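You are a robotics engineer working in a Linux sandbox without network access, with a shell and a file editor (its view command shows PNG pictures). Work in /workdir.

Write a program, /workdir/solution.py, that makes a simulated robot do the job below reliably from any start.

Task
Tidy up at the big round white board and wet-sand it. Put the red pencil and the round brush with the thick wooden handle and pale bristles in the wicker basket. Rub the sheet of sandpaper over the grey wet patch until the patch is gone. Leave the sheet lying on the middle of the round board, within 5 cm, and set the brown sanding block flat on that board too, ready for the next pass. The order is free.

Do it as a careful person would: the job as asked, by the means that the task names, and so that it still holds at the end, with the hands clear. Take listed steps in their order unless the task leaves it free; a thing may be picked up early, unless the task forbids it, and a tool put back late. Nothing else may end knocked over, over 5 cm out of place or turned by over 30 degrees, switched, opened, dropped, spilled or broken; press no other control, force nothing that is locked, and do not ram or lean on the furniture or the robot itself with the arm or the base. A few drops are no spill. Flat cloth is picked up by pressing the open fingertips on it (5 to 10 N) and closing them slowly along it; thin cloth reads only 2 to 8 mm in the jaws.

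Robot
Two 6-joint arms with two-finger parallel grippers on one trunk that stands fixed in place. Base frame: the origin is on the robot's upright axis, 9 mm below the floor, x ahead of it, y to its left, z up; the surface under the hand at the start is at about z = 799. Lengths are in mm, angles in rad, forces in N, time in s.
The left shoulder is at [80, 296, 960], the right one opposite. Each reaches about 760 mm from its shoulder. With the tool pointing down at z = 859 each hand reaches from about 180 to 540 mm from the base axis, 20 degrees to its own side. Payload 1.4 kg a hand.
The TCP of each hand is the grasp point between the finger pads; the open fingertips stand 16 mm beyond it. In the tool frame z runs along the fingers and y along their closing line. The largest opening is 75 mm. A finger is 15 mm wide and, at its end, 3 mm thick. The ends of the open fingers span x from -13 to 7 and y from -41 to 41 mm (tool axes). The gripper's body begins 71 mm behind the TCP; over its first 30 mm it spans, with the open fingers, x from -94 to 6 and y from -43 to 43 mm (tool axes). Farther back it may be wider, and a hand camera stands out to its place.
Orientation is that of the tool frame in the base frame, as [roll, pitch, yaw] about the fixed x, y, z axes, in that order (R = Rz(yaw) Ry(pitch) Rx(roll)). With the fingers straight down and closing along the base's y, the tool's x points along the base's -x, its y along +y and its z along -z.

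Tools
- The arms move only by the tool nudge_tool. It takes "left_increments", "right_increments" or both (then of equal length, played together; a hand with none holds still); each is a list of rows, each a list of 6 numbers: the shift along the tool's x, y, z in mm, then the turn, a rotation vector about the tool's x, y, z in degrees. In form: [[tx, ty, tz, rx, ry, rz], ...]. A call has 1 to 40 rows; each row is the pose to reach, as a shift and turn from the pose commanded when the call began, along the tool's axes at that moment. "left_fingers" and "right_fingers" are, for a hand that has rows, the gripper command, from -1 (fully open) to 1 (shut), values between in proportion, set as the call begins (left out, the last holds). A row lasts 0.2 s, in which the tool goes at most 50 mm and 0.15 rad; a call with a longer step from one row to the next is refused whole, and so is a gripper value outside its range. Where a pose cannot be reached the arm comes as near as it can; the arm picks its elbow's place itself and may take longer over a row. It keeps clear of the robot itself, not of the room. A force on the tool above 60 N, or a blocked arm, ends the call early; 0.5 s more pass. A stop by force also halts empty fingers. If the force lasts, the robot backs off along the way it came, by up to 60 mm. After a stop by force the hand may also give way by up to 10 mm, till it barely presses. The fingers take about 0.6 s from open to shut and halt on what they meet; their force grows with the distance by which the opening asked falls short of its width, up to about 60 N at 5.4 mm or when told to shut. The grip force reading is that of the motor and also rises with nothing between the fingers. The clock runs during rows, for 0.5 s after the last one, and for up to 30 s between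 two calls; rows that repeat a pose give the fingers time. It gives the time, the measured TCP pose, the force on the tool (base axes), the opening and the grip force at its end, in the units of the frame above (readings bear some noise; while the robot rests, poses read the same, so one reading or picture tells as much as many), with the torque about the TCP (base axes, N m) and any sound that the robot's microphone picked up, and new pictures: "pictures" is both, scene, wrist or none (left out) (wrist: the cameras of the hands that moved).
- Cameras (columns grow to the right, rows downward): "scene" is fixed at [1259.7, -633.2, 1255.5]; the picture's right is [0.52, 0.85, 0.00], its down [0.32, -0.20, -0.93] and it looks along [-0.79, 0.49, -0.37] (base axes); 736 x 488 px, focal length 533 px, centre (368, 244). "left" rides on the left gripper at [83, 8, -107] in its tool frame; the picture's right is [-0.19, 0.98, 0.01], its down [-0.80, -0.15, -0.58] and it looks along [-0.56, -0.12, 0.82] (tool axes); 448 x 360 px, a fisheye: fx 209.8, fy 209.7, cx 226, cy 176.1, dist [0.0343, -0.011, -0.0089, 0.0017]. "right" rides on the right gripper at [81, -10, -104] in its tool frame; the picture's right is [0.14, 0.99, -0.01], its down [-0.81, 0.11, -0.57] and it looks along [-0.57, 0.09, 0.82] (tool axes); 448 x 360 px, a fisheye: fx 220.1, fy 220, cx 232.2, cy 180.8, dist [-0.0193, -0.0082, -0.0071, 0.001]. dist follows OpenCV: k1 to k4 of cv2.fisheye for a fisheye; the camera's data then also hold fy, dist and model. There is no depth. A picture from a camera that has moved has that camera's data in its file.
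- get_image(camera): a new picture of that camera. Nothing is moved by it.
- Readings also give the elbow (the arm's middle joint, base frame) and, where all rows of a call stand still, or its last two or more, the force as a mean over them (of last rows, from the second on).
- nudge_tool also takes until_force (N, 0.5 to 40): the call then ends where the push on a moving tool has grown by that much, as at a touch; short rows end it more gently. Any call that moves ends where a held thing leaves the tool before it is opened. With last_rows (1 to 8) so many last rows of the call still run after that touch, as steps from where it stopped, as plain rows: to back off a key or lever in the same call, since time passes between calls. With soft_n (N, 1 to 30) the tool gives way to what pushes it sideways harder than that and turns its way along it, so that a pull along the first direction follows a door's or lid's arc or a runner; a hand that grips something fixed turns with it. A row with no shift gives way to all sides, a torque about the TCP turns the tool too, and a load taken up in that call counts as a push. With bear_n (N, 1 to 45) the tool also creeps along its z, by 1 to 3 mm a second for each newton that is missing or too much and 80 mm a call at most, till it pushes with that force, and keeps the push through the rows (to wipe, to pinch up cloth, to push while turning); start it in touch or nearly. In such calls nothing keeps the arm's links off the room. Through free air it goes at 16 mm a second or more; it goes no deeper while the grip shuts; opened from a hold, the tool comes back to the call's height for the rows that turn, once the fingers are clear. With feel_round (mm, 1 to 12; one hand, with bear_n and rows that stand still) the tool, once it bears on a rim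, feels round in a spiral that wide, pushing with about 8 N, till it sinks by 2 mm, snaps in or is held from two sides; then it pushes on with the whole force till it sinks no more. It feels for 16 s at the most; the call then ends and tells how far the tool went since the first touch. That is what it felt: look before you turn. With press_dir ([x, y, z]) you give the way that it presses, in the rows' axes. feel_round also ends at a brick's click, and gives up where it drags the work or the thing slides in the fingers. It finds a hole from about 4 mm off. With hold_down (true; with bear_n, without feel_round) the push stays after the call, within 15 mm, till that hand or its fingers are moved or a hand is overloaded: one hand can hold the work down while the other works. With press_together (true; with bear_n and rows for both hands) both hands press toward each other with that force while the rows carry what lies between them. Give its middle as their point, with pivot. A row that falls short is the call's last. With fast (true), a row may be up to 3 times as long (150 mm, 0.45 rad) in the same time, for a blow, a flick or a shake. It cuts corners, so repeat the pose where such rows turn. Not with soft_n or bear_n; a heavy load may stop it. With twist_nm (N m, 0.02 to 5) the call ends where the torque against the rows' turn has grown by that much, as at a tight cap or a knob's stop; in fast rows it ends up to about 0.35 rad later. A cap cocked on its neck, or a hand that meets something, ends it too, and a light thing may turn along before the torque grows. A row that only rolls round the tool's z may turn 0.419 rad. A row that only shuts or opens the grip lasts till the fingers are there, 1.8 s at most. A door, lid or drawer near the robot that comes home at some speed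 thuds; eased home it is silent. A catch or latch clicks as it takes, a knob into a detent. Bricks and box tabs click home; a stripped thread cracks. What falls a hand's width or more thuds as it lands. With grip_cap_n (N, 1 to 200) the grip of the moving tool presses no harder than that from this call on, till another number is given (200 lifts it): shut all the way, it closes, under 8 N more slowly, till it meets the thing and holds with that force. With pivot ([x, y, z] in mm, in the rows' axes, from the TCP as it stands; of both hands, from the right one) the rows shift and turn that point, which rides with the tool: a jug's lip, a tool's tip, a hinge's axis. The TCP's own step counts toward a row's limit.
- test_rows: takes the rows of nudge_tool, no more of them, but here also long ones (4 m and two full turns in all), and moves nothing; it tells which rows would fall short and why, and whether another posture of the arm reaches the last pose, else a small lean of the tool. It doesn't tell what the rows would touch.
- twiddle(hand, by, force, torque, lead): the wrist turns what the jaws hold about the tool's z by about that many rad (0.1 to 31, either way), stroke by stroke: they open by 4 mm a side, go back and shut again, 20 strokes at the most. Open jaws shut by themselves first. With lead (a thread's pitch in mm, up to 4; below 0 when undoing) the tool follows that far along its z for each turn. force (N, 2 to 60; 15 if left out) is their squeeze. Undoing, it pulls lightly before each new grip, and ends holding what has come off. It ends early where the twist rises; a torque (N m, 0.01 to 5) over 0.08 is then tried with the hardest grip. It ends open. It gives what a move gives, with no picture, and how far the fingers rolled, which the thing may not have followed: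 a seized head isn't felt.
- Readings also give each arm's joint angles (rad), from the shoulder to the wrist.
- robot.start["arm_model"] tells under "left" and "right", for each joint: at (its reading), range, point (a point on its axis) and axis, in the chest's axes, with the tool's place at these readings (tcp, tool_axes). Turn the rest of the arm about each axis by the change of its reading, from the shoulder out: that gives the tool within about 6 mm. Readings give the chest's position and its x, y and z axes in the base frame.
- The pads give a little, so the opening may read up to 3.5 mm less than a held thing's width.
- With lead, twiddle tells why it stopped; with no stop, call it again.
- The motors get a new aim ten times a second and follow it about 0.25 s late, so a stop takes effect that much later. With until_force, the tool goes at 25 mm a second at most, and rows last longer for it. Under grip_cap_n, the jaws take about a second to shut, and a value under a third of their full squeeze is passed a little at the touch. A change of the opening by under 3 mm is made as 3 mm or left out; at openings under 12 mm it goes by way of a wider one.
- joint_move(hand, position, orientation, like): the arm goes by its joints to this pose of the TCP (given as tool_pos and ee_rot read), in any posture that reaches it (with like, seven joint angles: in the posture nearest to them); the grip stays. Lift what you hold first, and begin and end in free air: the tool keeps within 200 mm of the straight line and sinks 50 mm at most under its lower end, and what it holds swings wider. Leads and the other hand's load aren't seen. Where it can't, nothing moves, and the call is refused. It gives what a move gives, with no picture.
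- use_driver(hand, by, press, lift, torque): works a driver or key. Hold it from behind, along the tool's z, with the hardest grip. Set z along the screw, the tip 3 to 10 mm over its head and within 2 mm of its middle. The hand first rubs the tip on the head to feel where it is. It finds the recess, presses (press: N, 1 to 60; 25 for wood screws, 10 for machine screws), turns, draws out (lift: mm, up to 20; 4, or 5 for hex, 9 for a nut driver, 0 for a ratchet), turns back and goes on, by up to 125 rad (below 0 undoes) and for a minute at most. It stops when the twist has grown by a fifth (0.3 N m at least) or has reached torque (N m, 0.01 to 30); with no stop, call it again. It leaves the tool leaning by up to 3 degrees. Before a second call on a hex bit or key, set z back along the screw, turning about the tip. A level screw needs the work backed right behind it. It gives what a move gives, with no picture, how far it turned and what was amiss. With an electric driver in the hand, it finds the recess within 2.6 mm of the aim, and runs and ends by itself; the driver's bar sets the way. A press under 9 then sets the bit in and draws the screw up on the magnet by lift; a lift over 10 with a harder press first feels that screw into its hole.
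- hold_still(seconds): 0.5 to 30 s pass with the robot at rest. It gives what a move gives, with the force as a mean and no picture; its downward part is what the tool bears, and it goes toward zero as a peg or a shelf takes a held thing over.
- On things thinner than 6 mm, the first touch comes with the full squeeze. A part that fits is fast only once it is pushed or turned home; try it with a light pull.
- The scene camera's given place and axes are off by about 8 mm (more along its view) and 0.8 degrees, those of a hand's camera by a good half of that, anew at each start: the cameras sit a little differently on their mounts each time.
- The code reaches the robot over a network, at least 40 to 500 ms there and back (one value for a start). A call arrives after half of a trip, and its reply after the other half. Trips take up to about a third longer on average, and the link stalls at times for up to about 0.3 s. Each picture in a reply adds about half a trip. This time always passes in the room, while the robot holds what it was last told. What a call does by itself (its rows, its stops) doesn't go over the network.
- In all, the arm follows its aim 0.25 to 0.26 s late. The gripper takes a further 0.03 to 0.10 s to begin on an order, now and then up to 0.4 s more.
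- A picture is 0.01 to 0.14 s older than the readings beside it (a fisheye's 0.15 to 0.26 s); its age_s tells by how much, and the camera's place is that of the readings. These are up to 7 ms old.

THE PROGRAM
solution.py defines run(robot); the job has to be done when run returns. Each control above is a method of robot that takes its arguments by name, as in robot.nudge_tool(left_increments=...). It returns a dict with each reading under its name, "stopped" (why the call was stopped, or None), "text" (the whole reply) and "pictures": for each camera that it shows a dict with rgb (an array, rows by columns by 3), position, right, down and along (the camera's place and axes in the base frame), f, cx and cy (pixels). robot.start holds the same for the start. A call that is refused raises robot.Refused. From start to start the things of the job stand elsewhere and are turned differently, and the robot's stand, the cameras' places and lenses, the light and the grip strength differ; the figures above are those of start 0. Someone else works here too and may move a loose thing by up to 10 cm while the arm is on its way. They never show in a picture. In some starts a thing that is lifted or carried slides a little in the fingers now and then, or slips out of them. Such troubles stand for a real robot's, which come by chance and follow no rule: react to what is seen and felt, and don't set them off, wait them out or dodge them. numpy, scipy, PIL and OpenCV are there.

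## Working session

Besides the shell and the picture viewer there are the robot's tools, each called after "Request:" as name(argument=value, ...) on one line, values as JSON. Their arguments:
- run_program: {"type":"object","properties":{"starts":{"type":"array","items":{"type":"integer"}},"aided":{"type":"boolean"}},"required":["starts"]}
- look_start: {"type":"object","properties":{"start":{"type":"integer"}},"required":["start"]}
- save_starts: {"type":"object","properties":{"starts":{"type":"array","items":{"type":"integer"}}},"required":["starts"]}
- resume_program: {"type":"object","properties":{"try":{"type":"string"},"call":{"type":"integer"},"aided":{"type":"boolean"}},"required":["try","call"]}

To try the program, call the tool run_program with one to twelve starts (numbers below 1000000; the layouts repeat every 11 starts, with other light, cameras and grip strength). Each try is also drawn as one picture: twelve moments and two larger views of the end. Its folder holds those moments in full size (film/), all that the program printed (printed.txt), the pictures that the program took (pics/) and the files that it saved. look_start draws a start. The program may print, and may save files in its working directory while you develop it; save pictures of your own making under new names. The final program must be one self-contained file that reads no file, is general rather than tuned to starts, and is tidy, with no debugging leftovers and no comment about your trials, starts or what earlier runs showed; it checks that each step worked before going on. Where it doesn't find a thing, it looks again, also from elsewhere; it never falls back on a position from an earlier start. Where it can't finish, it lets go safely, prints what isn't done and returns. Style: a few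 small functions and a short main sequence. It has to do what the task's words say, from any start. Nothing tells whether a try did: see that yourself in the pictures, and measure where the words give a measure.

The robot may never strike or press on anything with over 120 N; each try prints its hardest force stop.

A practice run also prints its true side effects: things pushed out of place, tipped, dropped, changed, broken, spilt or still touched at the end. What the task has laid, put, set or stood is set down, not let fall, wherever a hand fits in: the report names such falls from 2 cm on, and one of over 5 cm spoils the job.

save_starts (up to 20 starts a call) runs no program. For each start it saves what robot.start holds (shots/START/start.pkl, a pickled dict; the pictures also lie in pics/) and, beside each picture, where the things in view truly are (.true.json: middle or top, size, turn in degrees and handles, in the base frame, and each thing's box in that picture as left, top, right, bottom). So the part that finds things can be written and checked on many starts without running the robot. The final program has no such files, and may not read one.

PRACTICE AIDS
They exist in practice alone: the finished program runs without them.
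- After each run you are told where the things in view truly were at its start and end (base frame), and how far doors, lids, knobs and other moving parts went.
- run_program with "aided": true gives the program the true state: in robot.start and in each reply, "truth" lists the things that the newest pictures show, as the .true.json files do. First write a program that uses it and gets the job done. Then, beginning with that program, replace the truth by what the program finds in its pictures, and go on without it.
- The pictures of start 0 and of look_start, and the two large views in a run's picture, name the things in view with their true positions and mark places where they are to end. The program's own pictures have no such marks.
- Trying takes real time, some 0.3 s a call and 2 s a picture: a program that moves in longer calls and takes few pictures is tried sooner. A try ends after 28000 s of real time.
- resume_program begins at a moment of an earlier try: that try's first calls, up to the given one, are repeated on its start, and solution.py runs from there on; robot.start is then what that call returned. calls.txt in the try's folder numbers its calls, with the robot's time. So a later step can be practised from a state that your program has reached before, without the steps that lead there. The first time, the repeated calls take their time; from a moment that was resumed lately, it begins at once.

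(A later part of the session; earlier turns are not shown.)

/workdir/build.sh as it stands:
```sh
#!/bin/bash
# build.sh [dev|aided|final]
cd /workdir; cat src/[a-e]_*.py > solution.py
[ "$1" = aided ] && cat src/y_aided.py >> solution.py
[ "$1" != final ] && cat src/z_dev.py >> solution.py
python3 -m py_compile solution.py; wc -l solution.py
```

Request:
run_program(starts=[2012,2013,2014,2015,2016,2017,2018,2019,2020,2021,2022], aided=true)

```text
start 2012: the program ran to its end; ended at 239 s after 149 calls; force stops 0; side effects: none; picture: runs/042_start2012/film.png
truly, at the start (base frame, mm): pencil middle [445.0, -217.0, 810.0], turned 4.0 degrees; wicker basket middle [382.0, 117.0, 826.0], turned 6.0 degrees; round wax brush middle [532.0, -43.0, 799.0], turned 78.0 degrees; 220-grit sandpaper middle [318.0, -390.0, 806.0], its own corners [[374.0, -462.0, 806.0], [377.0, -322.0, 806.0], [262.0, -319.0, 806.0], [259.0, -459.0, 806.0]], 100% lying open; round board middle [433.0, -367.0, 793.0], turned 84.0 degrees; sanding block middle [297.0, -97.0, 796.0], turned 168.0 degrees; wood primer tin lid middle [471.0, 315.0, 881.0], turned 42.0 degrees; wax tin middle [414.0, 354.0, 913.0], turned 76.0 degrees; wood primer tin middle [471.0, 315.0, 830.0], turned 42.0 degrees; wax tin lid middle [414.0, 354.0, 945.0], turned 76.0 degrees; top coat tin lid middle [395.0, 392.0, 881.0], turned 64.0 degrees; top coat tin middle [395.0, 392.0, 830.0], turned 64.0 degrees; teal paint jar lid middle [549.0, 364.0, 837.0], turned 61.0 degrees; teal paint jar middle [549.0, 364.0, 811.0], turned 61.0 degrees; dark wax jar lid middle [442.0, 483.0, 852.0], turned -109.0 degrees; spray bottle middle [646.0, 90.0, 857.0], turned 84.0 degrees
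truly, at the end (base frame, mm): pencil middle [445.0, -217.0, 810.0], turned 4.0 degrees; wicker basket middle [359.0, 121.0, 826.0], turned 8.0 degrees; round wax brush middle [350.0, 115.0, 816.0], turned 33.0 degrees; 220-grit sandpaper middle [318.0, -390.0, 806.0], its own corners [[374.0, -462.0, 806.0], [377.0, -322.0, 806.0], [262.0, -319.0, 806.0], [259.0, -459.0, 806.0]], 100% lying open; round board middle [433.0, -367.0, 793.0], turned 84.0 degrees; sanding block middle [297.0, -97.0, 796.0], turned 168.0 degrees; wax tin lid middle [414.0, 354.0, 945.0], turned 76.0 degrees; top coat tin lid middle [395.0, 392.0, 881.0], turned 64.0 degrees; wax tin middle [414.0, 354.0, 913.0], turned 76.0 degrees; top coat tin middle [395.0, 392.0, 830.0], turned 64.0 degrees; dark wax jar lid middle [442.0, 483.0, 852.0], turned -109.0 degrees; wood primer tin lid middle [471.0, 315.0, 881.0], turned 42.0 degrees; dark wax jar middle [442.0, 483.0, 819.0], turned -109.0 degrees; wood primer tin middle [471.0, 315.0, 830.0], turned 42.0 degrees; teal paint jar lid middle [549.0, 364.0, 837.0], turned 61.0 degrees; teal paint jar middle [549.0, 364.0, 811.0], turned 61.0 degrees
truly, parts that move: dryer heat switch slides from 0 (shut) to 14 (open) mm: 14 at the start, 14 to 14 on the way, 14 at the end; dryer speed switch slides from 0 (shut) to 14 (open) mm: 0 at the start, 0 to 0 on the way, 0 at the end; spray trigger turns from 0 (shut) to 18 (open) degrees: -0 at the start, -0 to -0 on the way, -0 at the end
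Looking again: practice drop
Looking again: practice drop
Done: put the round brush in the basket

start 2013: the program ran to its end; ended at 255 s after 159 calls; force stops 0; side effects: none; picture: runs/042_start2013/film.png
truly, at the start (base frame, mm): pencil middle [544.0, -111.0, 828.0], turned 9.0 degrees; wicker basket middle [392.0, 159.0, 845.0], turned 98.0 degrees; round wax brush middle [556.0, 47.0, 818.0], turned -92.0 degrees; 220-grit sandpaper middle [426.0, -341.0, 825.0], its own corners [[494.0, -402.0, 824.0], [472.0, -263.0, 824.0], [358.0, -281.0, 824.0], [380.0, -420.0, 824.0]], 100% lying open; round board middle [535.0, -298.0, 811.0], turned 95.0 degrees; sanding block middle [352.0, -46.0, 814.0], turned -160.0 degrees; wood primer tin lid middle [449.0, 380.0, 899.0], turned 53.0 degrees; wood primer tin middle [449.0, 380.0, 848.0], turned 53.0 degrees; wax tin middle [385.0, 408.0, 931.0], turned 87.0 degrees; wax tin lid middle [385.0, 408.0, 964.0], turned 87.0 degrees; top coat tin middle [360.0, 442.0, 848.0], turned 75.0 degrees; spray bottle middle [661.0, 190.0, 875.0], turned 95.0 degrees; teal paint jar lid middle [518.0, 478.0, 855.0], turned 108.0 degrees; dryer heat switch middle [466.0, -576.0, 819.0], slid to 14.0 (shut 0.0, open 14.0); spray head middle [670.0, 191.0, 962.0], turned 95.0 degrees; teal paint jar middle [518.0, 478.0, 829.0], turned 108.0 degrees
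truly, at the end (base frame, mm): pencil middle [544.0, -111.0, 828.0], turned 9.0 degrees; wicker basket middle [380.0, 176.0, 845.0], turned 99.0 degrees; round wax brush middle [377.0, 174.0, 836.0], turned -2.0 degrees; 220-grit sandpaper middle [426.0, -341.0, 825.0], its own corners [[494.0, -402.0, 824.0], [472.0, -263.0, 824.0], [358.0, -281.0, 824.0], [380.0, -420.0, 824.0]], 100% lying open; round board middle [535.0, -298.0, 811.0], turned 95.0 degrees; sanding block middle [352.0, -46.0, 814.0], turned -160.0 degrees; wax tin lid middle [385.0, 408.0, 964.0], turned 87.0 degrees; wax tin middle [385.0, 408.0, 931.0], turned 87.0 degrees; top coat tin lid middle [360.0, 442.0, 899.0], turned 75.0 degrees; dark wax jar lid middle [351.0, 544.0, 874.0], turned -104.0 degrees; wood primer tin lid middle [449.0, 380.0, 899.0], turned 53.0 degrees; top coat tin middle [360.0, 442.0, 848.0], turned 75.0 degrees; dark wax jar middle [351.0, 544.0, 839.0], turned -104.0 degrees; wood primer tin middle [449.0, 380.0, 848.0], turned 53.0 degrees; teal paint jar lid middle [518.0, 478.0, 855.0], turned 108.0 degrees; teal paint jar middle [518.0, 478.0, 829.0], turned 108.0 degrees
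truly, parts that move: dryer heat switch slides from 0 (shut) to 14 (open) mm: 14 at the start, 14 to 14 on the way, 14 at the end; spray trigger turns from 0 (shut) to 18 (open) degrees: -0 at the start, -0 to -0 on the way, -0 at the end; dryer speed switch slides from 0 (shut) to 14 (open) mm: 0 at the start, 0 to 0 on the way, 0 at the end
Looking again: practice drop
Looking again: practice drop
Done: put the round brush in the basket

start 2014: the program ran to its end; ended at 249 s after 149 calls; force stops 0; side effects: none; picture: runs/042_start2014/film.png
truly, at the start (base frame, mm): pencil middle [495.0, -595.0, 822.0], turned -2.0 degrees; wicker basket middle [423.0, -253.0, 839.0], turned 89.0 degrees; round wax brush middle [523.0, -451.0, 812.0], turned 164.0 degrees; 220-grit sandpaper middle [361.0, -761.0, 819.0], its own corners [[416.0, -832.0, 819.0], [421.0, -693.0, 819.0], [306.0, -689.0, 819.0], [301.0, -829.0, 819.0]], 100% lying open; round board middle [476.0, -738.0, 806.0], turned 84.0 degrees; sanding block middle [336.0, -444.0, 808.0], turned -179.0 degrees; cotton rag middle [466.0, 418.0, 794.0], its own corners [[579.0, 295.0, 794.0], [588.0, 520.0, 796.0], [367.0, 532.0, 794.0], [358.0, 307.0, 794.0]], 100% lying open; dark wax jar lid middle [483.0, 124.0, 861.0], turned -125.0 degrees; dark wax jar middle [483.0, 124.0, 829.0], turned -125.0 degrees; white paint jar lid middle [643.0, 221.0, 881.0], turned 55.0 degrees; white paint jar middle [643.0, 221.0, 839.0], turned 55.0 degrees; top coat tin lid middle [442.0, 22.0, 893.0], turned 64.0 degrees; top coat tin middle [442.0, 22.0, 843.0], turned 64.0 degrees; rinse pot middle [672.0, 424.0, 847.0], turned 84.0 degrees; wax tin middle [460.0, -16.0, 925.0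], turned 76.0 degrees; wax tin lid middle [460.0, -16.0, 958.0], turned 76.0 degrees
truly, at the end (base frame, mm): pencil middle [495.0, -595.0, 822.0], turned -2.0 degrees; wicker basket middle [421.0, -250.0, 839.0], turned 89.0 degrees; round wax brush middle [421.0, -251.0, 833.0], turned 132.0 degrees; 220-grit sandpaper middle [361.0, -761.0, 819.0], its own corners [[416.0, -832.0, 819.0], [421.0, -693.0, 819.0], [306.0, -689.0, 819.0], [301.0, -829.0, 819.0]], 100% lying open; round board middle [476.0, -738.0, 806.0], turned 84.0 degrees; sanding block middle [336.0, -444.0, 808.0], turned -179.0 degrees; wax tin lid middle [460.0, -16.0, 958.0], turned 76.0 degrees; wax tin middle [460.0, -16.0, 925.0], turned 76.0 degrees; top coat tin lid middle [442.0, 22.0, 893.0], turned 64.0 degrees; cotton rag middle [466.0, 418.0, 794.0], its own corners [[579.0, 295.0, 794.0], [588.0, 520.0, 796.0], [367.0, 532.0, 794.0], [358.0, 307.0, 794.0]], 100% lying open; top coat tin middle [442.0, 22.0, 843.0], turned 64.0 degrees; wood primer tin lid middle [518.0, -56.0, 893.0], turned 42.0 degrees; wood primer tin middle [518.0, -56.0, 843.0], turned 42.0 degrees; dark wax jar lid middle [483.0, 124.0, 861.0], turned -125.0 degrees; dark wax jar middle [483.0, 124.0, 829.0], turned -125.0 degrees; teal paint jar lid middle [595.0, 21.0, 850.0], turned 83.0 degrees
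truly, parts that move: spray trigger turns from 0 (shut) to 18 (open) degrees: -0 at the start, -0 to -0 on the way, -0 at the end; dryer heat switch slides from 0 (shut) to 14 (open) mm: 14 at the start, 14 to 14 on the way, 14 at the end
Looking again: practice drop
Looking again: practice drop
Done: put the round brush in the basket

start 2015: the program ran to its end; ended at 288 s after 159 calls; force stops 0; side effects: none; picture: runs/042_start2015/film.png
truly, at the start (base frame, mm): pencil middle [537.0, -139.0, 824.0], turned -161.0 degrees; wicker basket middle [406.0, 170.0, 841.0], turned 103.0 degrees; round wax brush middle [604.0, 22.0, 814.0], turned 84.0 degrees; 220-grit sandpaper middle [433.0, -354.0, 821.0], its own corners [[500.0, -416.0, 820.0], [481.0, -277.0, 820.0], [367.0, -292.0, 820.0], [386.0, -431.0, 820.0]], 100% lying open; round board middle [543.0, -313.0, 807.0], turned 94.0 degrees; sanding block middle [366.0, -49.0, 810.0], turned 177.0 degrees; wood primer tin lid middle [473.0, 367.0, 895.0], turned 52.0 degrees; wood primer tin middle [473.0, 367.0, 844.0], turned 52.0 degrees; wax tin middle [410.0, 397.0, 927.0], turned 86.0 degrees; wax tin lid middle [410.0, 397.0, 960.0], turned 86.0 degrees; top coat tin lid middle [386.0, 431.0, 895.0], turned 74.0 degrees; top coat tin middle [386.0, 431.0, 844.0], turned 74.0 degrees; spray bottle middle [681.0, 173.0, 871.0], turned 94.0 degrees; dryer heat switch middle [468.0, -589.0, 815.0], slid to 14.0 (shut 0.0, open 14.0); spray head middle [690.0, 173.0, 958.0], turned 94.0 degrees; spray trigger middle [715.0, 175.0, 939.0], turned to -0.0 degrees (shut 0.0, open 18.0)
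truly, at the end (base frame, mm): pencil middle [537.0, -139.0, 824.0], turned -161.0 degrees; wicker basket middle [406.0, 170.0, 841.0], turned 103.0 degrees; round wax brush middle [411.0, 160.0, 832.0], turned 125.0 degrees; 220-grit sandpaper middle [433.0, -354.0, 821.0], its own corners [[500.0, -416.0, 820.0], [481.0, -277.0, 820.0], [367.0, -292.0, 820.0], [386.0, -431.0, 820.0]], 100% lying open; round board middle [543.0, -313.0, 807.0], turned 94.0 degrees; sanding block middle [366.0, -49.0, 810.0], turned 177.0 degrees; wax tin lid middle [410.0, 397.0, 960.0], turned 86.0 degrees; wax tin middle [410.0, 397.0, 927.0], turned 86.0 degrees; top coat tin lid middle [386.0, 431.0, 895.0], turned 74.0 degrees; top coat tin middle [386.0, 431.0, 844.0], turned 74.0 degrees; wood primer tin lid middle [473.0, 367.0, 895.0], turned 52.0 degrees; dark wax jar lid middle [471.0, 534.0, 863.0], turned -96.0 degrees; wood primer tin middle [473.0, 367.0, 844.0], turned 52.0 degrees; dark wax jar middle [471.0, 534.0, 831.0], turned -96.0 degrees; white paint jar lid middle [565.0, 717.0, 882.0], turned 130.0 degrees
truly, parts that move: dryer heat switch slides from 0 (shut) to 14 (open) mm: 14 at the start, 14 to 14 on the way, 14 at the end; spray trigger turns from 0 (shut) to 18 (open) degrees: -0 at the start, -0 to -0 on the way, -0 at the end; dryer speed switch slides from 0 (shut) to 14 (open) mm: 0 at the start, 0 to 0 on the way, 0 at the end
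Looking again: practice drop
Looking again: practice drop
Done: put the round brush in the basket

start 2016: the program ran to its end; ended at 259 s after 153 calls; force stops 0; side effects: none; picture: runs/042_start2016/film.png
truly, at the start (base frame, mm): pencil middle [463.0, -210.0, 822.0], turned -11.0 degrees; wicker basket middle [349.0, 119.0, 838.0], turned 80.0 degrees; round wax brush middle [545.0, -28.0, 811.0], turned -89.0 degrees; 220-grit sandpaper middle [341.0, -403.0, 818.0], its own corners [[402.0, -470.0, 818.0], [394.0, -330.0, 818.0], [279.0, -337.0, 818.0], [287.0, -477.0, 818.0]], 100% lying open; round board middle [453.0, -370.0, 805.0], turned 89.0 degrees; sanding block middle [269.0, -95.0, 808.0], turned -1.0 degrees; wood primer tin lid middle [433.0, 313.0, 893.0], turned 47.0 degrees; teal paint jar lid middle [500.0, 370.0, 849.0], turned 84.0 degrees; wood primer tin middle [433.0, 313.0, 842.0], turned 47.0 degrees; teal paint jar middle [500.0, 370.0, 823.0], turned 84.0 degrees; wax tin middle [372.0, 347.0, 925.0], turned 81.0 degrees; wax tin lid middle [372.0, 347.0, 958.0], turned 81.0 degrees; top coat tin lid middle [350.0, 383.0, 893.0], turned 69.0 degrees; top coat tin middle [350.0, 383.0, 842.0], turned 69.0 degrees; dark wax jar lid middle [428.0, 496.0, 861.0], turned -97.0 degrees; dark wax jar middle [428.0, 496.0, 829.0], turned -97.0 degrees
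truly, at the end (base frame, mm): pencil middle [463.0, -210.0, 822.0], turned -11.0 degrees; wicker basket middle [349.0, 119.0, 838.0], turned 80.0 degrees; round wax brush middle [358.0, 127.0, 829.0], turned -123.0 degrees; 220-grit sandpaper middle [341.0, -403.0, 818.0], its own corners [[402.0, -470.0, 818.0], [394.0, -330.0, 818.0], [279.0, -337.0, 818.0], [287.0, -477.0, 818.0]], 100% lying open; round board middle [453.0, -370.0, 805.0], turned 89.0 degrees; sanding block middle [269.0, -95.0, 808.0], turned -1.0 degrees; wax tin lid middle [372.0, 347.0, 958.0], turned 81.0 degrees; top coat tin lid middle [350.0, 383.0, 893.0], turned 69.0 degrees; wax tin middle [372.0, 347.0, 925.0], turned 81.0 degrees; top coat tin middle [350.0, 383.0, 842.0], turned 69.0 degrees; dark wax jar lid middle [428.0, 496.0, 861.0], turned -97.0 degrees; wood primer tin lid middle [433.0, 313.0, 893.0], turned 47.0 degrees; dark wax jar middle [428.0, 496.0, 829.0], turned -97.0 degrees; wood primer tin middle [433.0, 313.0, 842.0], turned 47.0 degrees; teal paint jar lid middle [500.0, 370.0, 849.0], turned 84.0 degrees; teal paint jar middle [500.0, 370.0, 823.0], turned 84.0 degrees
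truly, parts that move: dryer heat switch slides from 0 (shut) to 14 (open) mm: 14 at the start, 14 to 14 on the way, 14 at the end; spray trigger turns from 0 (shut) to 18 (open) degrees: -0 at the start, -0 to -0 on the way, -0 at the end; dryer speed switch slides from 0 (shut) to 14 (open) mm: 0 at the start, 0 to 0 on the way, 0 at the end
Looking again: practice drop
Looking again: practice drop
Done: put the round brush in the basket

start 2017: the program ran to its end; ended at 250 s after 156 calls; force stops 0; side effects: none; picture: runs/042_start2017/film.png
truly, at the start (base frame, mm): pencil middle [511.0, -191.0, 823.0], turned 156.0 degrees; wicker basket middle [367.0, 125.0, 840.0], turned 87.0 degrees; round wax brush middle [565.0, -26.0, 813.0], turned 79.0 degrees; 220-grit sandpaper middle [363.0, -387.0, 820.0], its own corners [[424.0, -454.0, 819.0], [417.0, -314.0, 819.0], [302.0, -320.0, 819.0], [309.0, -459.0, 819.0]], 100% lying open; round board middle [476.0, -355.0, 806.0], turned 89.0 degrees; sanding block middle [323.0, -84.0, 809.0], turned 175.0 degrees; wax tin middle [404.0, 363.0, 926.0], turned 81.0 degrees; wax tin lid middle [403.0, 363.0, 959.0], turned 81.0 degrees; top coat tin lid middle [382.0, 400.0, 894.0], turned 69.0 degrees; top coat tin middle [382.0, 400.0, 843.0], turned 69.0 degrees; wood primer tin lid middle [464.0, 328.0, 894.0], turned 47.0 degrees; wood primer tin middle [464.0, 328.0, 843.0], turned 47.0 degrees; dark wax jar lid middle [480.0, 505.0, 861.0], turned -162.0 degrees; dryer heat switch middle [377.0, -624.0, 814.0], slid to 14.0 (shut 0.0, open 14.0); dryer speed switch middle [430.0, -651.0, 824.0], slid to 0.0 (shut 0.0, open 14.0); spray bottle middle [654.0, 117.0, 870.0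], turned 89.0 degrees
truly, at the end (base frame, mm): pencil middle [511.0, -191.0, 823.0], turned 156.0 degrees; wicker basket middle [363.0, 127.0, 840.0], turned 88.0 degrees; round wax brush middle [363.0, 125.0, 832.0], turned -40.0 degrees; 220-grit sandpaper middle [363.0, -387.0, 820.0], its own corners [[424.0, -454.0, 819.0], [417.0, -314.0, 819.0], [302.0, -320.0, 819.0], [309.0, -459.0, 819.0]], 100% lying open; round board middle [476.0, -355.0, 806.0], turned 89.0 degrees; sanding block middle [323.0, -84.0, 809.0], turned 175.0 degrees; wax tin lid middle [403.0, 363.0, 959.0], turned 81.0 degrees; top coat tin lid middle [382.0, 400.0, 894.0], turned 69.0 degrees; wax tin middle [404.0, 363.0, 926.0], turned 81.0 degrees; top coat tin middle [382.0, 400.0, 843.0], turned 69.0 degrees; wood primer tin lid middle [464.0, 328.0, 894.0], turned 47.0 degrees; dark wax jar lid middle [480.0, 505.0, 861.0], turned -162.0 degrees; wood primer tin middle [464.0, 328.0, 843.0], turned 47.0 degrees; dark wax jar middle [480.0, 505.0, 830.0], turned -162.0 degrees; teal paint jar lid middle [559.0, 418.0, 850.0], turned 71.0 degrees; teal paint jar middle [559.0, 418.0, 824.0], turned 71.0 degrees
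truly, parts that move: dryer heat switch slides from 0 (shut) to 14 (open) mm: 14 at the start, 14 to 14 on the way, 14 at the end; dryer speed switch slides from 0 (shut) to 14 (open) mm: 0 at the start, 0 to 0 on the way, 0 at the end; spray trigger turns from 0 (shut) to 18 (open) degrees: -0 at the start, -0 to -0 on the way, -0 at the end
Looking again: practice drop
Looking again: practice drop
Done: put the round brush in the basket

start 2018: the program ran to its end; ended at 293 s after 148 calls; force stops 0; side effects: none; picture: runs/042_start2018/film.png
truly, at the start (base frame, mm): pencil middle [522.0, -239.0, 828.0], turned -146.0 degrees; wicker basket middle [427.0, 73.0, 845.0], turned 96.0 degrees; round wax brush middle [609.0, -40.0, 818.0], turned 79.0 degrees; 220-grit sandpaper middle [381.0, -415.0, 825.0], its own corners [[439.0, -484.0, 825.0], [439.0, -344.0, 825.0], [324.0, -345.0, 825.0], [324.0, -485.0, 825.0]], 100% lying open; round board middle [496.0, -388.0, 812.0], turned 86.0 degrees; sanding block middle [350.0, -110.0, 814.0], turned 166.0 degrees; top coat tin middle [435.0, 370.0, 849.0], turned 66.0 degrees; wax tin middle [455.0, 333.0, 931.0], turned 78.0 degrees; wax tin lid middle [455.0, 333.0, 964.0], turned 78.0 degrees; wood primer tin lid middle [514.0, 295.0, 899.0], turned 44.0 degrees; wood primer tin middle [514.0, 295.0, 849.0], turned 44.0 degrees; dark wax jar lid middle [495.0, 476.0, 864.0], turned -91.0 degrees; dark wax jar middle [495.0, 476.0, 834.0], turned -91.0 degrees; teal paint jar lid middle [602.0, 407.0, 856.0], turned 103.0 degrees; teal paint jar middle [602.0, 407.0, 830.0], turned 103.0 degrees; dryer heat switch middle [385.0, -653.0, 819.0], slid to 14.0 (shut 0.0,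 open 14.0)
truly, at the end (base frame, mm): pencil middle [522.0, -239.0, 828.0], turned -146.0 degrees; wicker basket middle [432.0, 63.0, 845.0], turned 95.0 degrees; round wax brush middle [437.0, 60.0, 837.0], turned 119.0 degrees; 220-grit sandpaper middle [381.0, -415.0, 825.0], its own corners [[439.0, -484.0, 825.0], [439.0, -344.0, 825.0], [324.0, -345.0, 825.0], [324.0, -485.0, 825.0]], 100% lying open; round board middle [496.0, -388.0, 812.0], turned 86.0 degrees; sanding block middle [350.0, -110.0, 814.0], turned 166.0 degrees; wax tin lid middle [455.0, 333.0, 964.0], turned 78.0 degrees; top coat tin lid middle [435.0, 370.0, 899.0], turned 66.0 degrees; wax tin middle [455.0, 333.0, 931.0], turned 78.0 degrees; top coat tin middle [435.0, 370.0, 849.0], turned 66.0 degrees; dark wax jar lid middle [495.0, 476.0, 864.0], turned -91.0 degrees; wood primer tin lid middle [514.0, 295.0, 899.0], turned 44.0 degrees; dark wax jar middle [495.0, 476.0, 834.0], turned -91.0 degrees; wood primer tin middle [514.0, 295.0, 849.0], turned 44.0 degrees; teal paint jar lid middle [602.0, 407.0, 856.0], turned 103.0 degrees
truly, parts that move: dryer heat switch slides from 0 (shut) to 14 (open) mm: 14 at the start, 14 to 14 on the way, 14 at the end; dryer speed switch slides from 0 (shut) to 14 (open) mm: 0 at the start, 0 to 0 on the way, 0 at the end; spray trigger turns from 0 (shut) to 18 (open) degrees: -0 at the start, -0 to -0 on the way, -0 at the end
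Looking again: practice drop
Looking again: practice drop
Done: put the round brush in the basket

start 2019: the program ran to its end; ended at 245 s after 155 calls; force stops 0; side effects: none; picture: runs/042_start2019/film.png
truly, at the start (base frame, mm): pencil middle [514.0, -154.0, 819.0], turned 26.0 degrees; wicker basket middle [392.0, 181.0, 835.0], turned 89.0 degrees; round wax brush middle [581.0, 44.0, 808.0], turned 103.0 degrees; 220-grit sandpaper middle [402.0, -355.0, 815.0], its own corners [[465.0, -420.0, 815.0], [453.0, -280.0, 815.0], [338.0, -290.0, 815.0], [350.0, -429.0, 815.0]], 100% lying open; round board middle [513.0, -319.0, 802.0], turned 91.0 degrees; sanding block middle [305.0, -33.0, 805.0], turned 21.0 degrees; wood primer tin lid middle [478.0, 363.0, 890.0], turned 49.0 degrees; wood primer tin middle [478.0, 363.0, 839.0], turned 49.0 degrees; wax tin middle [416.0, 396.0, 922.0], turned 83.0 degrees; wax tin lid middle [416.0, 396.0, 954.0], turned 83.0 degrees; top coat tin middle [394.0, 432.0, 839.0], turned 71.0 degrees; spray bottle middle [675.0, 158.0, 866.0], turned 91.0 degrees; dryer heat switch middle [424.0, -592.0, 809.0], slid to 14.0 (shut 0.0, open 14.0); spray head middle [684.0, 158.0, 953.0], turned 91.0 degrees; teal paint jar lid middle [549.0, 498.0, 846.0], turned 140.0 degrees; spray trigger middle [710.0, 159.0, 933.0], turned to -0.0 degrees (shut 0.0, open 18.0)
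truly, at the end (base frame, mm): pencil middle [514.0, -154.0, 819.0], turned 26.0 degrees; wicker basket middle [388.0, 190.0, 835.0], turned 89.0 degrees; round wax brush middle [393.0, 181.0, 826.0], turned 117.0 degrees; 220-grit sandpaper middle [402.0, -355.0, 815.0], its own corners [[465.0, -420.0, 815.0], [453.0, -280.0, 815.0], [338.0, -290.0, 815.0], [350.0, -429.0, 815.0]], 100% lying open; round board middle [513.0, -319.0, 802.0], turned 91.0 degrees; sanding block middle [305.0, -33.0, 805.0], turned 21.0 degrees; wax tin lid middle [416.0, 396.0, 954.0], turned 83.0 degrees; wax tin middle [416.0, 396.0, 922.0], turned 83.0 degrees; top coat tin lid middle [394.0, 432.0, 890.0], turned 71.0 degrees; top coat tin middle [394.0, 432.0, 839.0], turned 71.0 degrees; dark wax jar lid middle [431.0, 525.0, 862.0], turned -136.0 degrees; wood primer tin lid middle [478.0, 363.0, 890.0], turned 49.0 degrees; dark wax jar middle [431.0, 525.0, 828.0], turned -136.0 degrees; wood primer tin middle [478.0, 363.0, 839.0], turned 49.0 degrees; teal paint jar lid middle [549.0, 498.0, 846.0], turned 140.0 degrees
truly, parts that move: dryer heat switch slides from 0 (shut) to 14 (open) mm: 14 at the start, 14 to 14 on the way, 14 at the end; spray trigger turns from 0 (shut) to 18 (open) degrees: -0 at the start, -0 to -0 on the way, -0 at the end; dryer speed switch slides from 0 (shut) to 14 (open) mm: 0 at the start, 0 to 0 on the way, 0 at the end
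Looking again: practice drop
Looking again: practice drop
Done: put the round brush in the basket

start 2020: the program ran to its end; ended at 327 s after 157 calls; force stops 0; side effects: none; picture: runs/042_start2020/film.png
truly, at the start (base frame, mm): pencil middle [504.0, -128.0, 825.0], turned 24.0 degrees; wicker basket middle [348.0, 150.0, 842.0], turned -12.0 degrees; round wax brush middle [572.0, 26.0, 815.0], turned -97.0 degrees; 220-grit sandpaper middle [387.0, -343.0, 822.0], its own corners [[452.0, -407.0, 822.0], [437.0, -268.0, 822.0], [323.0, -280.0, 822.0], [337.0, -419.0, 822.0]], 100% lying open; round board middle [499.0, -306.0, 809.0], turned 92.0 degrees; sanding block middle [329.0, -52.0, 812.0], turned -173.0 degrees; wood primer tin lid middle [450.0, 376.0, 897.0], turned 50.0 degrees; wood primer tin middle [450.0, 376.0, 846.0], turned 50.0 degrees; wax tin middle [388.0, 408.0, 929.0], turned 84.0 degrees; wax tin lid middle [388.0, 408.0, 961.0], turned 84.0 degrees; spray bottle middle [651.0, 175.0, 873.0], turned 92.0 degrees; teal paint jar lid middle [530.0, 509.0, 853.0], turned 81.0 degrees; spray head middle [660.0, 175.0, 960.0], turned 92.0 degrees; teal paint jar middle [530.0, 509.0, 827.0], turned 81.0 degrees; spray trigger middle [686.0, 176.0, 940.0], turned to -0.0 degrees (shut 0.0, open 18.0); dryer heat switch middle [415.0, -580.0, 816.0], slid to 14.0 (shut 0.0, open 14.0)
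truly, at the end (base frame, mm): pencil middle [504.0, -128.0, 825.0], turned 24.0 degrees; wicker basket middle [352.0, 151.0, 842.0], turned -12.0 degrees; round wax brush middle [361.0, 159.0, 834.0], turned -150.0 degrees; 220-grit sandpaper middle [387.0, -343.0, 822.0], its own corners [[452.0, -407.0, 822.0], [437.0, -268.0, 822.0], [323.0, -280.0, 822.0], [337.0, -419.0, 822.0]], 100% lying open; round board middle [499.0, -306.0, 809.0], turned 92.0 degrees; sanding block middle [329.0, -52.0, 812.0], turned -173.0 degrees; wax tin lid middle [388.0, 408.0, 961.0], turned 84.0 degrees; wax tin middle [388.0, 408.0, 929.0], turned 84.0 degrees; top coat tin lid middle [365.0, 443.0, 897.0], turned 72.0 degrees; dark wax jar lid middle [354.0, 536.0, 864.0], turned -126.0 degrees; top coat tin middle [365.0, 443.0, 846.0], turned 72.0 degrees; wood primer tin lid middle [450.0, 376.0, 897.0], turned 50.0 degrees; dark wax jar middle [354.0, 536.0, 832.0], turned -126.0 degrees; wood primer tin middle [450.0, 376.0, 846.0], turned 50.0 degrees; teal paint jar lid middle [530.0, 509.0, 853.0], turned 81.0 degrees; white paint jar lid middle [514.0, 740.0, 884.0], turned 151.0 degrees
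truly, parts that move: spray trigger turns from 0 (shut) to 18 (open) degrees: -0 at the start, -0 to -0 on the way, -0 at the end; dryer heat switch slides from 0 (shut) to 14 (open) mm: 14 at the start, 14 to 14 on the way, 14 at the end; dryer speed switch slides from 0 (shut) to 14 (open) mm: 0 at the start, 0 to 0 on the way, 0 at the end
Looking again: practice drop
Looking again: practice drop
Done: put the round brush in the basket

start 2021: the program ran to its end; ended at 307 s after 171 calls; force stops 0; side effects: none; picture: runs/042_start2021/film.png
truly, at the start (base frame, mm): pencil middle [459.0, -381.0, 818.0], turned -23.0 degrees; wicker basket middle [378.0, -51.0, 835.0], turned 79.0 degrees; round wax brush middle [566.0, -247.0, 808.0], turned 89.0 degrees; 220-grit sandpaper middle [336.0, -577.0, 815.0], its own corners [[393.0, -647.0, 814.0], [394.0, -507.0, 814.0], [279.0, -507.0, 814.0], [278.0, -647.0, 814.0]], 100% lying open; round board middle [451.0, -551.0, 801.0], turned 86.0 degrees; sanding block middle [319.0, -255.0, 804.0], turned 172.0 degrees; dark wax jar lid middle [481.0, 320.0, 863.0], turned -93.0 degrees; top coat tin lid middle [395.0, 207.0, 889.0], turned 66.0 degrees; dark wax jar middle [481.0, 320.0, 828.0], turned -93.0 degrees; top coat tin middle [395.0, 207.0, 838.0], turned 66.0 degrees; wax tin middle [415.0, 170.0, 921.0], turned 78.0 degrees; wax tin lid middle [415.0, 170.0, 954.0], turned 78.0 degrees; wood primer tin lid middle [473.0, 131.0, 889.0], turned 44.0 degrees; wood primer tin middle [473.0, 131.0, 838.0], turned 44.0 degrees; teal paint jar lid middle [548.0, 179.0, 845.0], turned 92.0 degrees; teal paint jar middle [548.0, 179.0, 819.0], turned 92.0 degrees
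truly, at the end (base frame, mm): pencil middle [459.0, -381.0, 818.0], turned -23.0 degrees; wicker basket middle [376.0, -52.0, 835.0], turned 79.0 degrees; round wax brush middle [375.0, -53.0, 827.0], turned 26.0 degrees; 220-grit sandpaper middle [336.0, -577.0, 815.0], its own corners [[393.0, -647.0, 814.0], [394.0, -507.0, 814.0], [279.0, -507.0, 814.0], [278.0, -647.0, 814.0]], 100% lying open; round board middle [451.0, -551.0, 801.0], turned 86.0 degrees; sanding block middle [319.0, -255.0, 804.0], turned 172.0 degrees; wax tin lid middle [415.0, 170.0, 954.0], turned 78.0 degrees; dark wax jar lid middle [481.0, 320.0, 863.0], turned -93.0 degrees; wax tin middle [415.0, 170.0, 921.0], turned 78.0 degrees; top coat tin lid middle [395.0, 207.0, 889.0], turned 66.0 degrees; wood primer tin lid middle [473.0, 131.0, 889.0], turned 44.0 degrees; dark wax jar middle [481.0, 320.0, 828.0], turned -93.0 degrees; top coat tin middle [395.0, 207.0, 838.0], turned 66.0 degrees; wood primer tin middle [473.0, 131.0, 838.0], turned 44.0 degrees; cotton rag middle [408.0, 604.0, 790.0], its own corners [[525.0, 484.0, 790.0], [527.0, 709.0, 792.0], [306.0, 715.0, 790.0], [303.0, 490.0, 790.0]], 100% lying open; spray head middle [662.0, -90.0, 952.0], turned 86.0 degrees
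truly, parts that move: dryer heat switch slides from 0 (shut) to 14 (open) mm: 14 at the start, 14 to 14 on the way, 14 at the end; dryer speed switch slides from 0 (shut) to 14 (open) mm: 0 at the start, 0 to 0 on the way, 0 at the end; spray trigger turns from 0 (shut) to 18 (open) degrees: -0 at the start, -0 to -0 on the way, -0 at the end
Looking again: the brush was not found
Looking again: practice drop
Looking again: practice drop
Done: put the round brush in the basket

start 2022: the program ran to its end; ended at 290 s after 159 calls; force stops 0; side effects: none; picture: runs/042_start2022/film.png
truly, at the start (base frame, mm): pencil middle [553.0, -103.0, 822.0], turned -176.0 degrees; wicker basket middle [414.0, 211.0, 839.0], turned 95.0 degrees; round wax brush middle [612.0, 98.0, 812.0], turned 79.0 degrees; 220-grit sandpaper middle [458.0, -290.0, 819.0], its own corners [[526.0, -350.0, 819.0], [503.0, -212.0, 819.0], [389.0, -231.0, 819.0], [413.0, -369.0, 819.0]], 100% lying open; round board middle [566.0, -245.0, 806.0], turned 96.0 degrees; sanding block middle [359.0, 1.0, 808.0], turned -160.0 degrees; wood primer tin lid middle [471.0, 431.0, 894.0], turned 54.0 degrees; wood primer tin middle [471.0, 431.0, 843.0], turned 54.0 degrees; wax tin middle [407.0, 459.0, 926.0], turned 88.0 degrees; spray bottle middle [685.0, 245.0, 870.0], turned 96.0 degrees; wax tin lid middle [407.0, 459.0, 958.0], turned 88.0 degrees; spray head middle [695.0, 246.0, 956.0], turned 96.0 degrees; top coat tin middle [381.0, 492.0, 843.0], turned 76.0 degrees; teal paint jar lid middle [531.0, 526.0, 850.0], turned 139.0 degrees; spray trigger middle [720.0, 248.0, 937.0], turned to -0.0 degrees (shut 0.0, open 18.0); dryer heat switch middle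 [501.0, -525.0, 813.0], slid to 14.0 (shut 0.0, open 14.0)
truly, at the end (base frame, mm): pencil middle [553.0, -103.0, 822.0], turned -176.0 degrees; wicker basket middle [413.0, 216.0, 839.0], turned 96.0 degrees; round wax brush middle [408.0, 206.0, 830.0], turned 65.0 degrees; 220-grit sandpaper middle [458.0, -290.0, 819.0], its own corners [[526.0, -350.0, 819.0], [503.0, -212.0, 819.0], [389.0, -231.0, 819.0], [413.0, -369.0, 819.0]], 100% lying open; round board middle [566.0, -245.0, 806.0], turned 96.0 degrees; sanding block middle [359.0, 1.0, 808.0], turned -160.0 degrees; wax tin lid middle [407.0, 459.0, 958.0], turned 88.0 degrees; wax tin middle [407.0, 459.0, 926.0], turned 88.0 degrees; top coat tin lid middle [381.0, 492.0, 894.0], turned 76.0 degrees; wood primer tin lid middle [471.0, 431.0, 894.0], turned 54.0 degrees; top coat tin middle [381.0, 492.0, 843.0], turned 76.0 degrees; wood primer tin middle [471.0, 431.0, 843.0], turned 54.0 degrees; dark wax jar lid middle [432.0, 592.0, 861.0], turned -76.0 degrees; teal paint jar lid middle [531.0, 526.0, 850.0], turned 139.0 degrees; spray head middle [695.0, 246.0, 956.0], turned 96.0 degrees
truly, parts that move: spray trigger turns from 0 (shut) to 18 (open) degrees: -0 at the start, -0 to -0 on the way, -0 at the end; dryer heat switch slides from 0 (shut) to 14 (open) mm: 14 at the start, 14 to 14 on the way, 14 at the end; dryer speed switch slides from 0 (shut) to 14 (open) mm: 0 at the start, 0 to 0 on the way, 0 at the end
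Looking again: practice drop
Looking again: practice drop
Done: put the round brush in the basket
```

```bash
cd /workdir && python3 t71.py 40 brush | sort -k4 -n; grep -h "search brush.*reach 520" runs/042_start*/out.txt | cut -c16-70 | paste - - - - | head -14; cp solution.py /tmp/drop_build.py; bash build.sh final; cp solution.py sol_v34_final.py; awk 'length>100' solution.py
```

```text
042_start2016  r roll  0 pitch -15 slide  -8 dz  83.3 across   1.7 e_z -6.6 w 35.2 35.2 42.2 other
042_start2021  r roll  0 pitch  10 slide -41 dz   6.9 across   5.4 e_z 16.8 w 29.4 29.4 29.4 ok
042_start2021  r roll  0 pitch  10 slide -41 dz  66.6 across   2.0 e_z -2.6 w 29.4 29.4 36.4 other
042_start2012  r roll  5 pitch  10 slide -41 dz  58.8 across  -5.1 e_z  0.3 w 27.3 27.3 34.3 other
042_start2012  r roll  5 pitch  15 slide -41 dz 108.3 across  -6.7 e_z -9.9 w 26.2 26.2 33.2 other
042_start2014  r roll  5 pitch   5 slide  -8 dz   6.3 across -10.6 e_z 15.1 w 25.8 25.8 25.8 ok
042_start2014  r roll  5 pitch  10 slide  -8 dz  99.1 across  -2.9 e_z -12.8 w 25.2 25.2 32.0 other
042_start2014  r roll  5 pitch  10 slide  -8 dz 105.8 across  -3.2 e_z -10.1 w 25.5 25.5 32.3 other
042_start2016  r roll  5 pitch  15 slide  -8 dz   5.2 across -10.3 e_z 18.6 w 25.1 25.0 24.9 ok
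042_start2016  r roll  5 pitch  15 slide  -8 dz  73.3 across  -1.8 e_z  9.7 w 24.6 24.6 31.6 other
042_start2018  r roll  5 pitch  30 slide -41 dz   6.8 across  -5.8 e_z 15.4 w 27.0 26.5 26.5 ok
042_start2018  r roll  5 pitch  30 slide -41 dz  88.6 across  -5.2 e_z -10.4 w 29.4 29.4 36.4 other
042_start2018  r roll  5 pitch  30 slide -41 dz 100.3 across  -5.1 e_z -8.7 w 29.7 29.7 36.7 other
042_start2021  r roll  5 pitch   0 slide  -8 dz  75.5 across  -8.5 e_z -11.7 w 26.2 26.2 33.1 other
042_start2013  l roll 10 pitch   0 slide  -8 dz   0.9 across  -5.7 e_z 23.0 w 41.0 41.0 32.8 ok
042_start2013  l roll 10 pitch   5 slide  -8 dz  95.6 across  -8.3 e_z -11.2 w 40.7 41.0 32.8 other
042_start2012  r roll 15 pitch  15 slide  -8 dz  14.3 across  -8.4 e_z 29.2 w 40.6 40.6 36.8 ok
042_start2013  l roll 15 pitch   5 slide  -8 dz  61.3 across -14.3 e_z -10.0 w 41.0 41.0 41.8 other
042_start2020  l roll 15 pitch  10 slide  -8 dz  86.9 across -14.3 e_z -12.4 w 40.9 41.3 42.3 other
042_start2022  l roll 15 pitch   0 slide  -8 dz  72.6 across -12.3 e_z  2.7 w 41.1 41.1 33.0 other
042_start2022  l roll 15 pitch  -5 slide  -8 dz   0.9 across   3.9 e_z 21.6 w 40.8 41.1 26.0 ok
042_start2017  r roll 20 pitch  10 slide  -8 dz  12.3 across   1.9 e_z 21.9 w 41.0 41.0 30.4 ok
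042_start2017  r roll 20 pitch  10 slide  -8 dz  89.5 across -16.6 e_z -7.5 w 41.0 41.0 43.5 other
042_start2019  r roll 20 pitch  15 slide -42 dz 105.4 across -16.0 e_z -4.9 w 41.0 41.0 36.5 other
042_start2020  r roll 20 pitch  10 slide  30 dz 114.2 across -17.0 e_z -11.4 w 40.9 40.9 43.0 other
042_start2022  l roll 20 pitch   5 slide  -8 dz  59.9 across -20.6 e_z -12.6 w 41.1 41.1 32.2 other
042_start2015  l roll 25 pitch  10 slide  31 dz  92.3 across -20.3 e_z -1.3 w 40.8 41.0 43.5 other
042_start2015  l roll 25 pitch  15 slide  -7 dz 106.3 across -22.6 e_z -5.2 w 41.0 41.0 31.3 other
042_start2017  r roll 25 pitch  10 slide  -9 dz 118.9 across -21.4 e_z -14.1 w 41.6 41.6 38.7 other
042_start2019  r roll 25 pitch  15 slide -42 dz  79.7 across -24.5 e_z -18.5 w 41.0 41.0 36.1 other
040_start2016  r roll 30 pitch   5 slide -41 dz   4.8 across   4.1 e_z 21.7 w 40.6 40.5 32.6 ok
042_start2019  r roll 30 pitch  10 slide  -9 dz  12.8 across   2.3 e_z 19.6 w 41.0 41.0 22.4 ok
042_start2020  r roll 30 pitch  15 slide  31 dz   9.6 across   2.1 e_z 27.4 w 40.9 40.9 36.8 ok
041_start2017  r roll 35 pitch   5 slide  30 dz  11.4 across   0.4 e_z 22.1 w 41.0 41.0 36.2 ok
042_start2015  r roll 40 pitch  30 slide -44 dz  10.7 across  -2.4 e_z 19.9 w 40.8 40.8 25.1 ok
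v2 reach 520 fit 0.61 [558.6 -44.8 800.6] 76 from centr	v11 reach 520 fit 0.54 [543.1 -55.9 800.8] 68 from cent	v20 reach 520 fit 0.58 [554.8 -34.  803.5] 57 from cent	v31 reach 520 fit 0.39 NONE
v2 reach 520 fit 0.55 [552.6  64.6 815. ] 271 from cent	v11 reach 520 fit 0.54 [541.6  60.5 814.8] 273 from cen	v20 reach 520 fit 0.58 [523.5  73.5 813.3] 257 from cen	v31 reach 520 fit 0.39 NONE
v2 reach 520 fit 0.58 [ 520.4 -450.3  806.7] 165 from c	v11 reach 520 fit 0.61 [ 522.3 -445.5  808.2] 165 from 	v20 reach 520 fit 0.57 [ 502.8 -442.8  806.2] 166 from 	v31 reach 520 fit 0.37 NONE
v2 reach 520 fit 0.55 [623.8  11.4 813.3] 83 from centr	v11 reach 520 fit 0.60 [631.6  28.4 812.9] 87 from cent	v20 reach 520 fit 0.52 [677.5  25.5 812.6] 89 from cent	v31 reach 520 fit 0.39 NONE
v2 reach 520 fit 0.62 [544.1 -30.2 808.8] 275 from cent	v11 reach 520 fit 0.65 [535.1 -56.2 809.9] 273 from cen	v20 reach 520 fit 0.65 [530.8 -58.  807. ] 274 from cen	v33 reach 520 fit 0.37 NONE
v2 reach 520 fit 0.59 [563.3 -30.4 807.7] 77 from centr	v11 reach 520 fit 0.59 [583.  -45.7 809.8] 75 from cent	v20 reach 520 fit 0.58 [576.3 -42.5 806.6] 81 from cent	v31 reach 520 fit 0.36 NONE
v2 reach 520 fit 0.61 [606.9 -43.4 813.3] 76 from centr	v11 reach 520 fit 0.67 [601.8 -34.4 815.3] 76 from cent	v20 reach 520 fit 0.59 [604.8 -22.5 812.1] 70 from cent	v31 reach 520 fit 0.36 NONE
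v2 reach 520 fit 0.59 [580.   53.9 807. ] 97 from centr	v11 reach 520 fit 0.61 [577.   41.3 807.1] 100 from cen	v20 reach 520 fit 0.59 [599.9  34.7 806.3] 106 from cen	v31 reach 520 fit 0.36 NONE
v2 reach 520 fit 0.55 [559.1  36.4 810.9] 266 from cent	v11 reach 520 fit 0.47 [547.3  36.9 814.3] 269 from cen	v20 reach 520 fit 0.56 [630.8  15.3 812.2] 270 from cen	v31 reach 520 fit 0.41 NONE
v2 reach 520 fit 0.64 [ 564.6 -248.1  803.1] 84 from ce	v11 reach 520 fit 0.63 [ 564.5 -169.8  804.5] 84 from c	v20 reach 520 fit 0.62 [ 562.6 -175.7  802.6] 72 from c	v29 reach 520 fit 0.64 [ 559.1 -171.7  803.7] 69 from c
v40 reach 520 fit 0.45 [ 461.9 -809.7  804.3] 33 from c	v2 reach 520 fit 0.47 [623.1 108.3 809.4] 76 from centr	v11 reach 520 fit 0.55 [603.7 131.4 809. ] 75 from cent	v20 reach 520 fit 0.55 [603.7 118.6 808.4] 74 from cent
v31 reach 520 fit 0.38 NONE			
1187 solution.py
```

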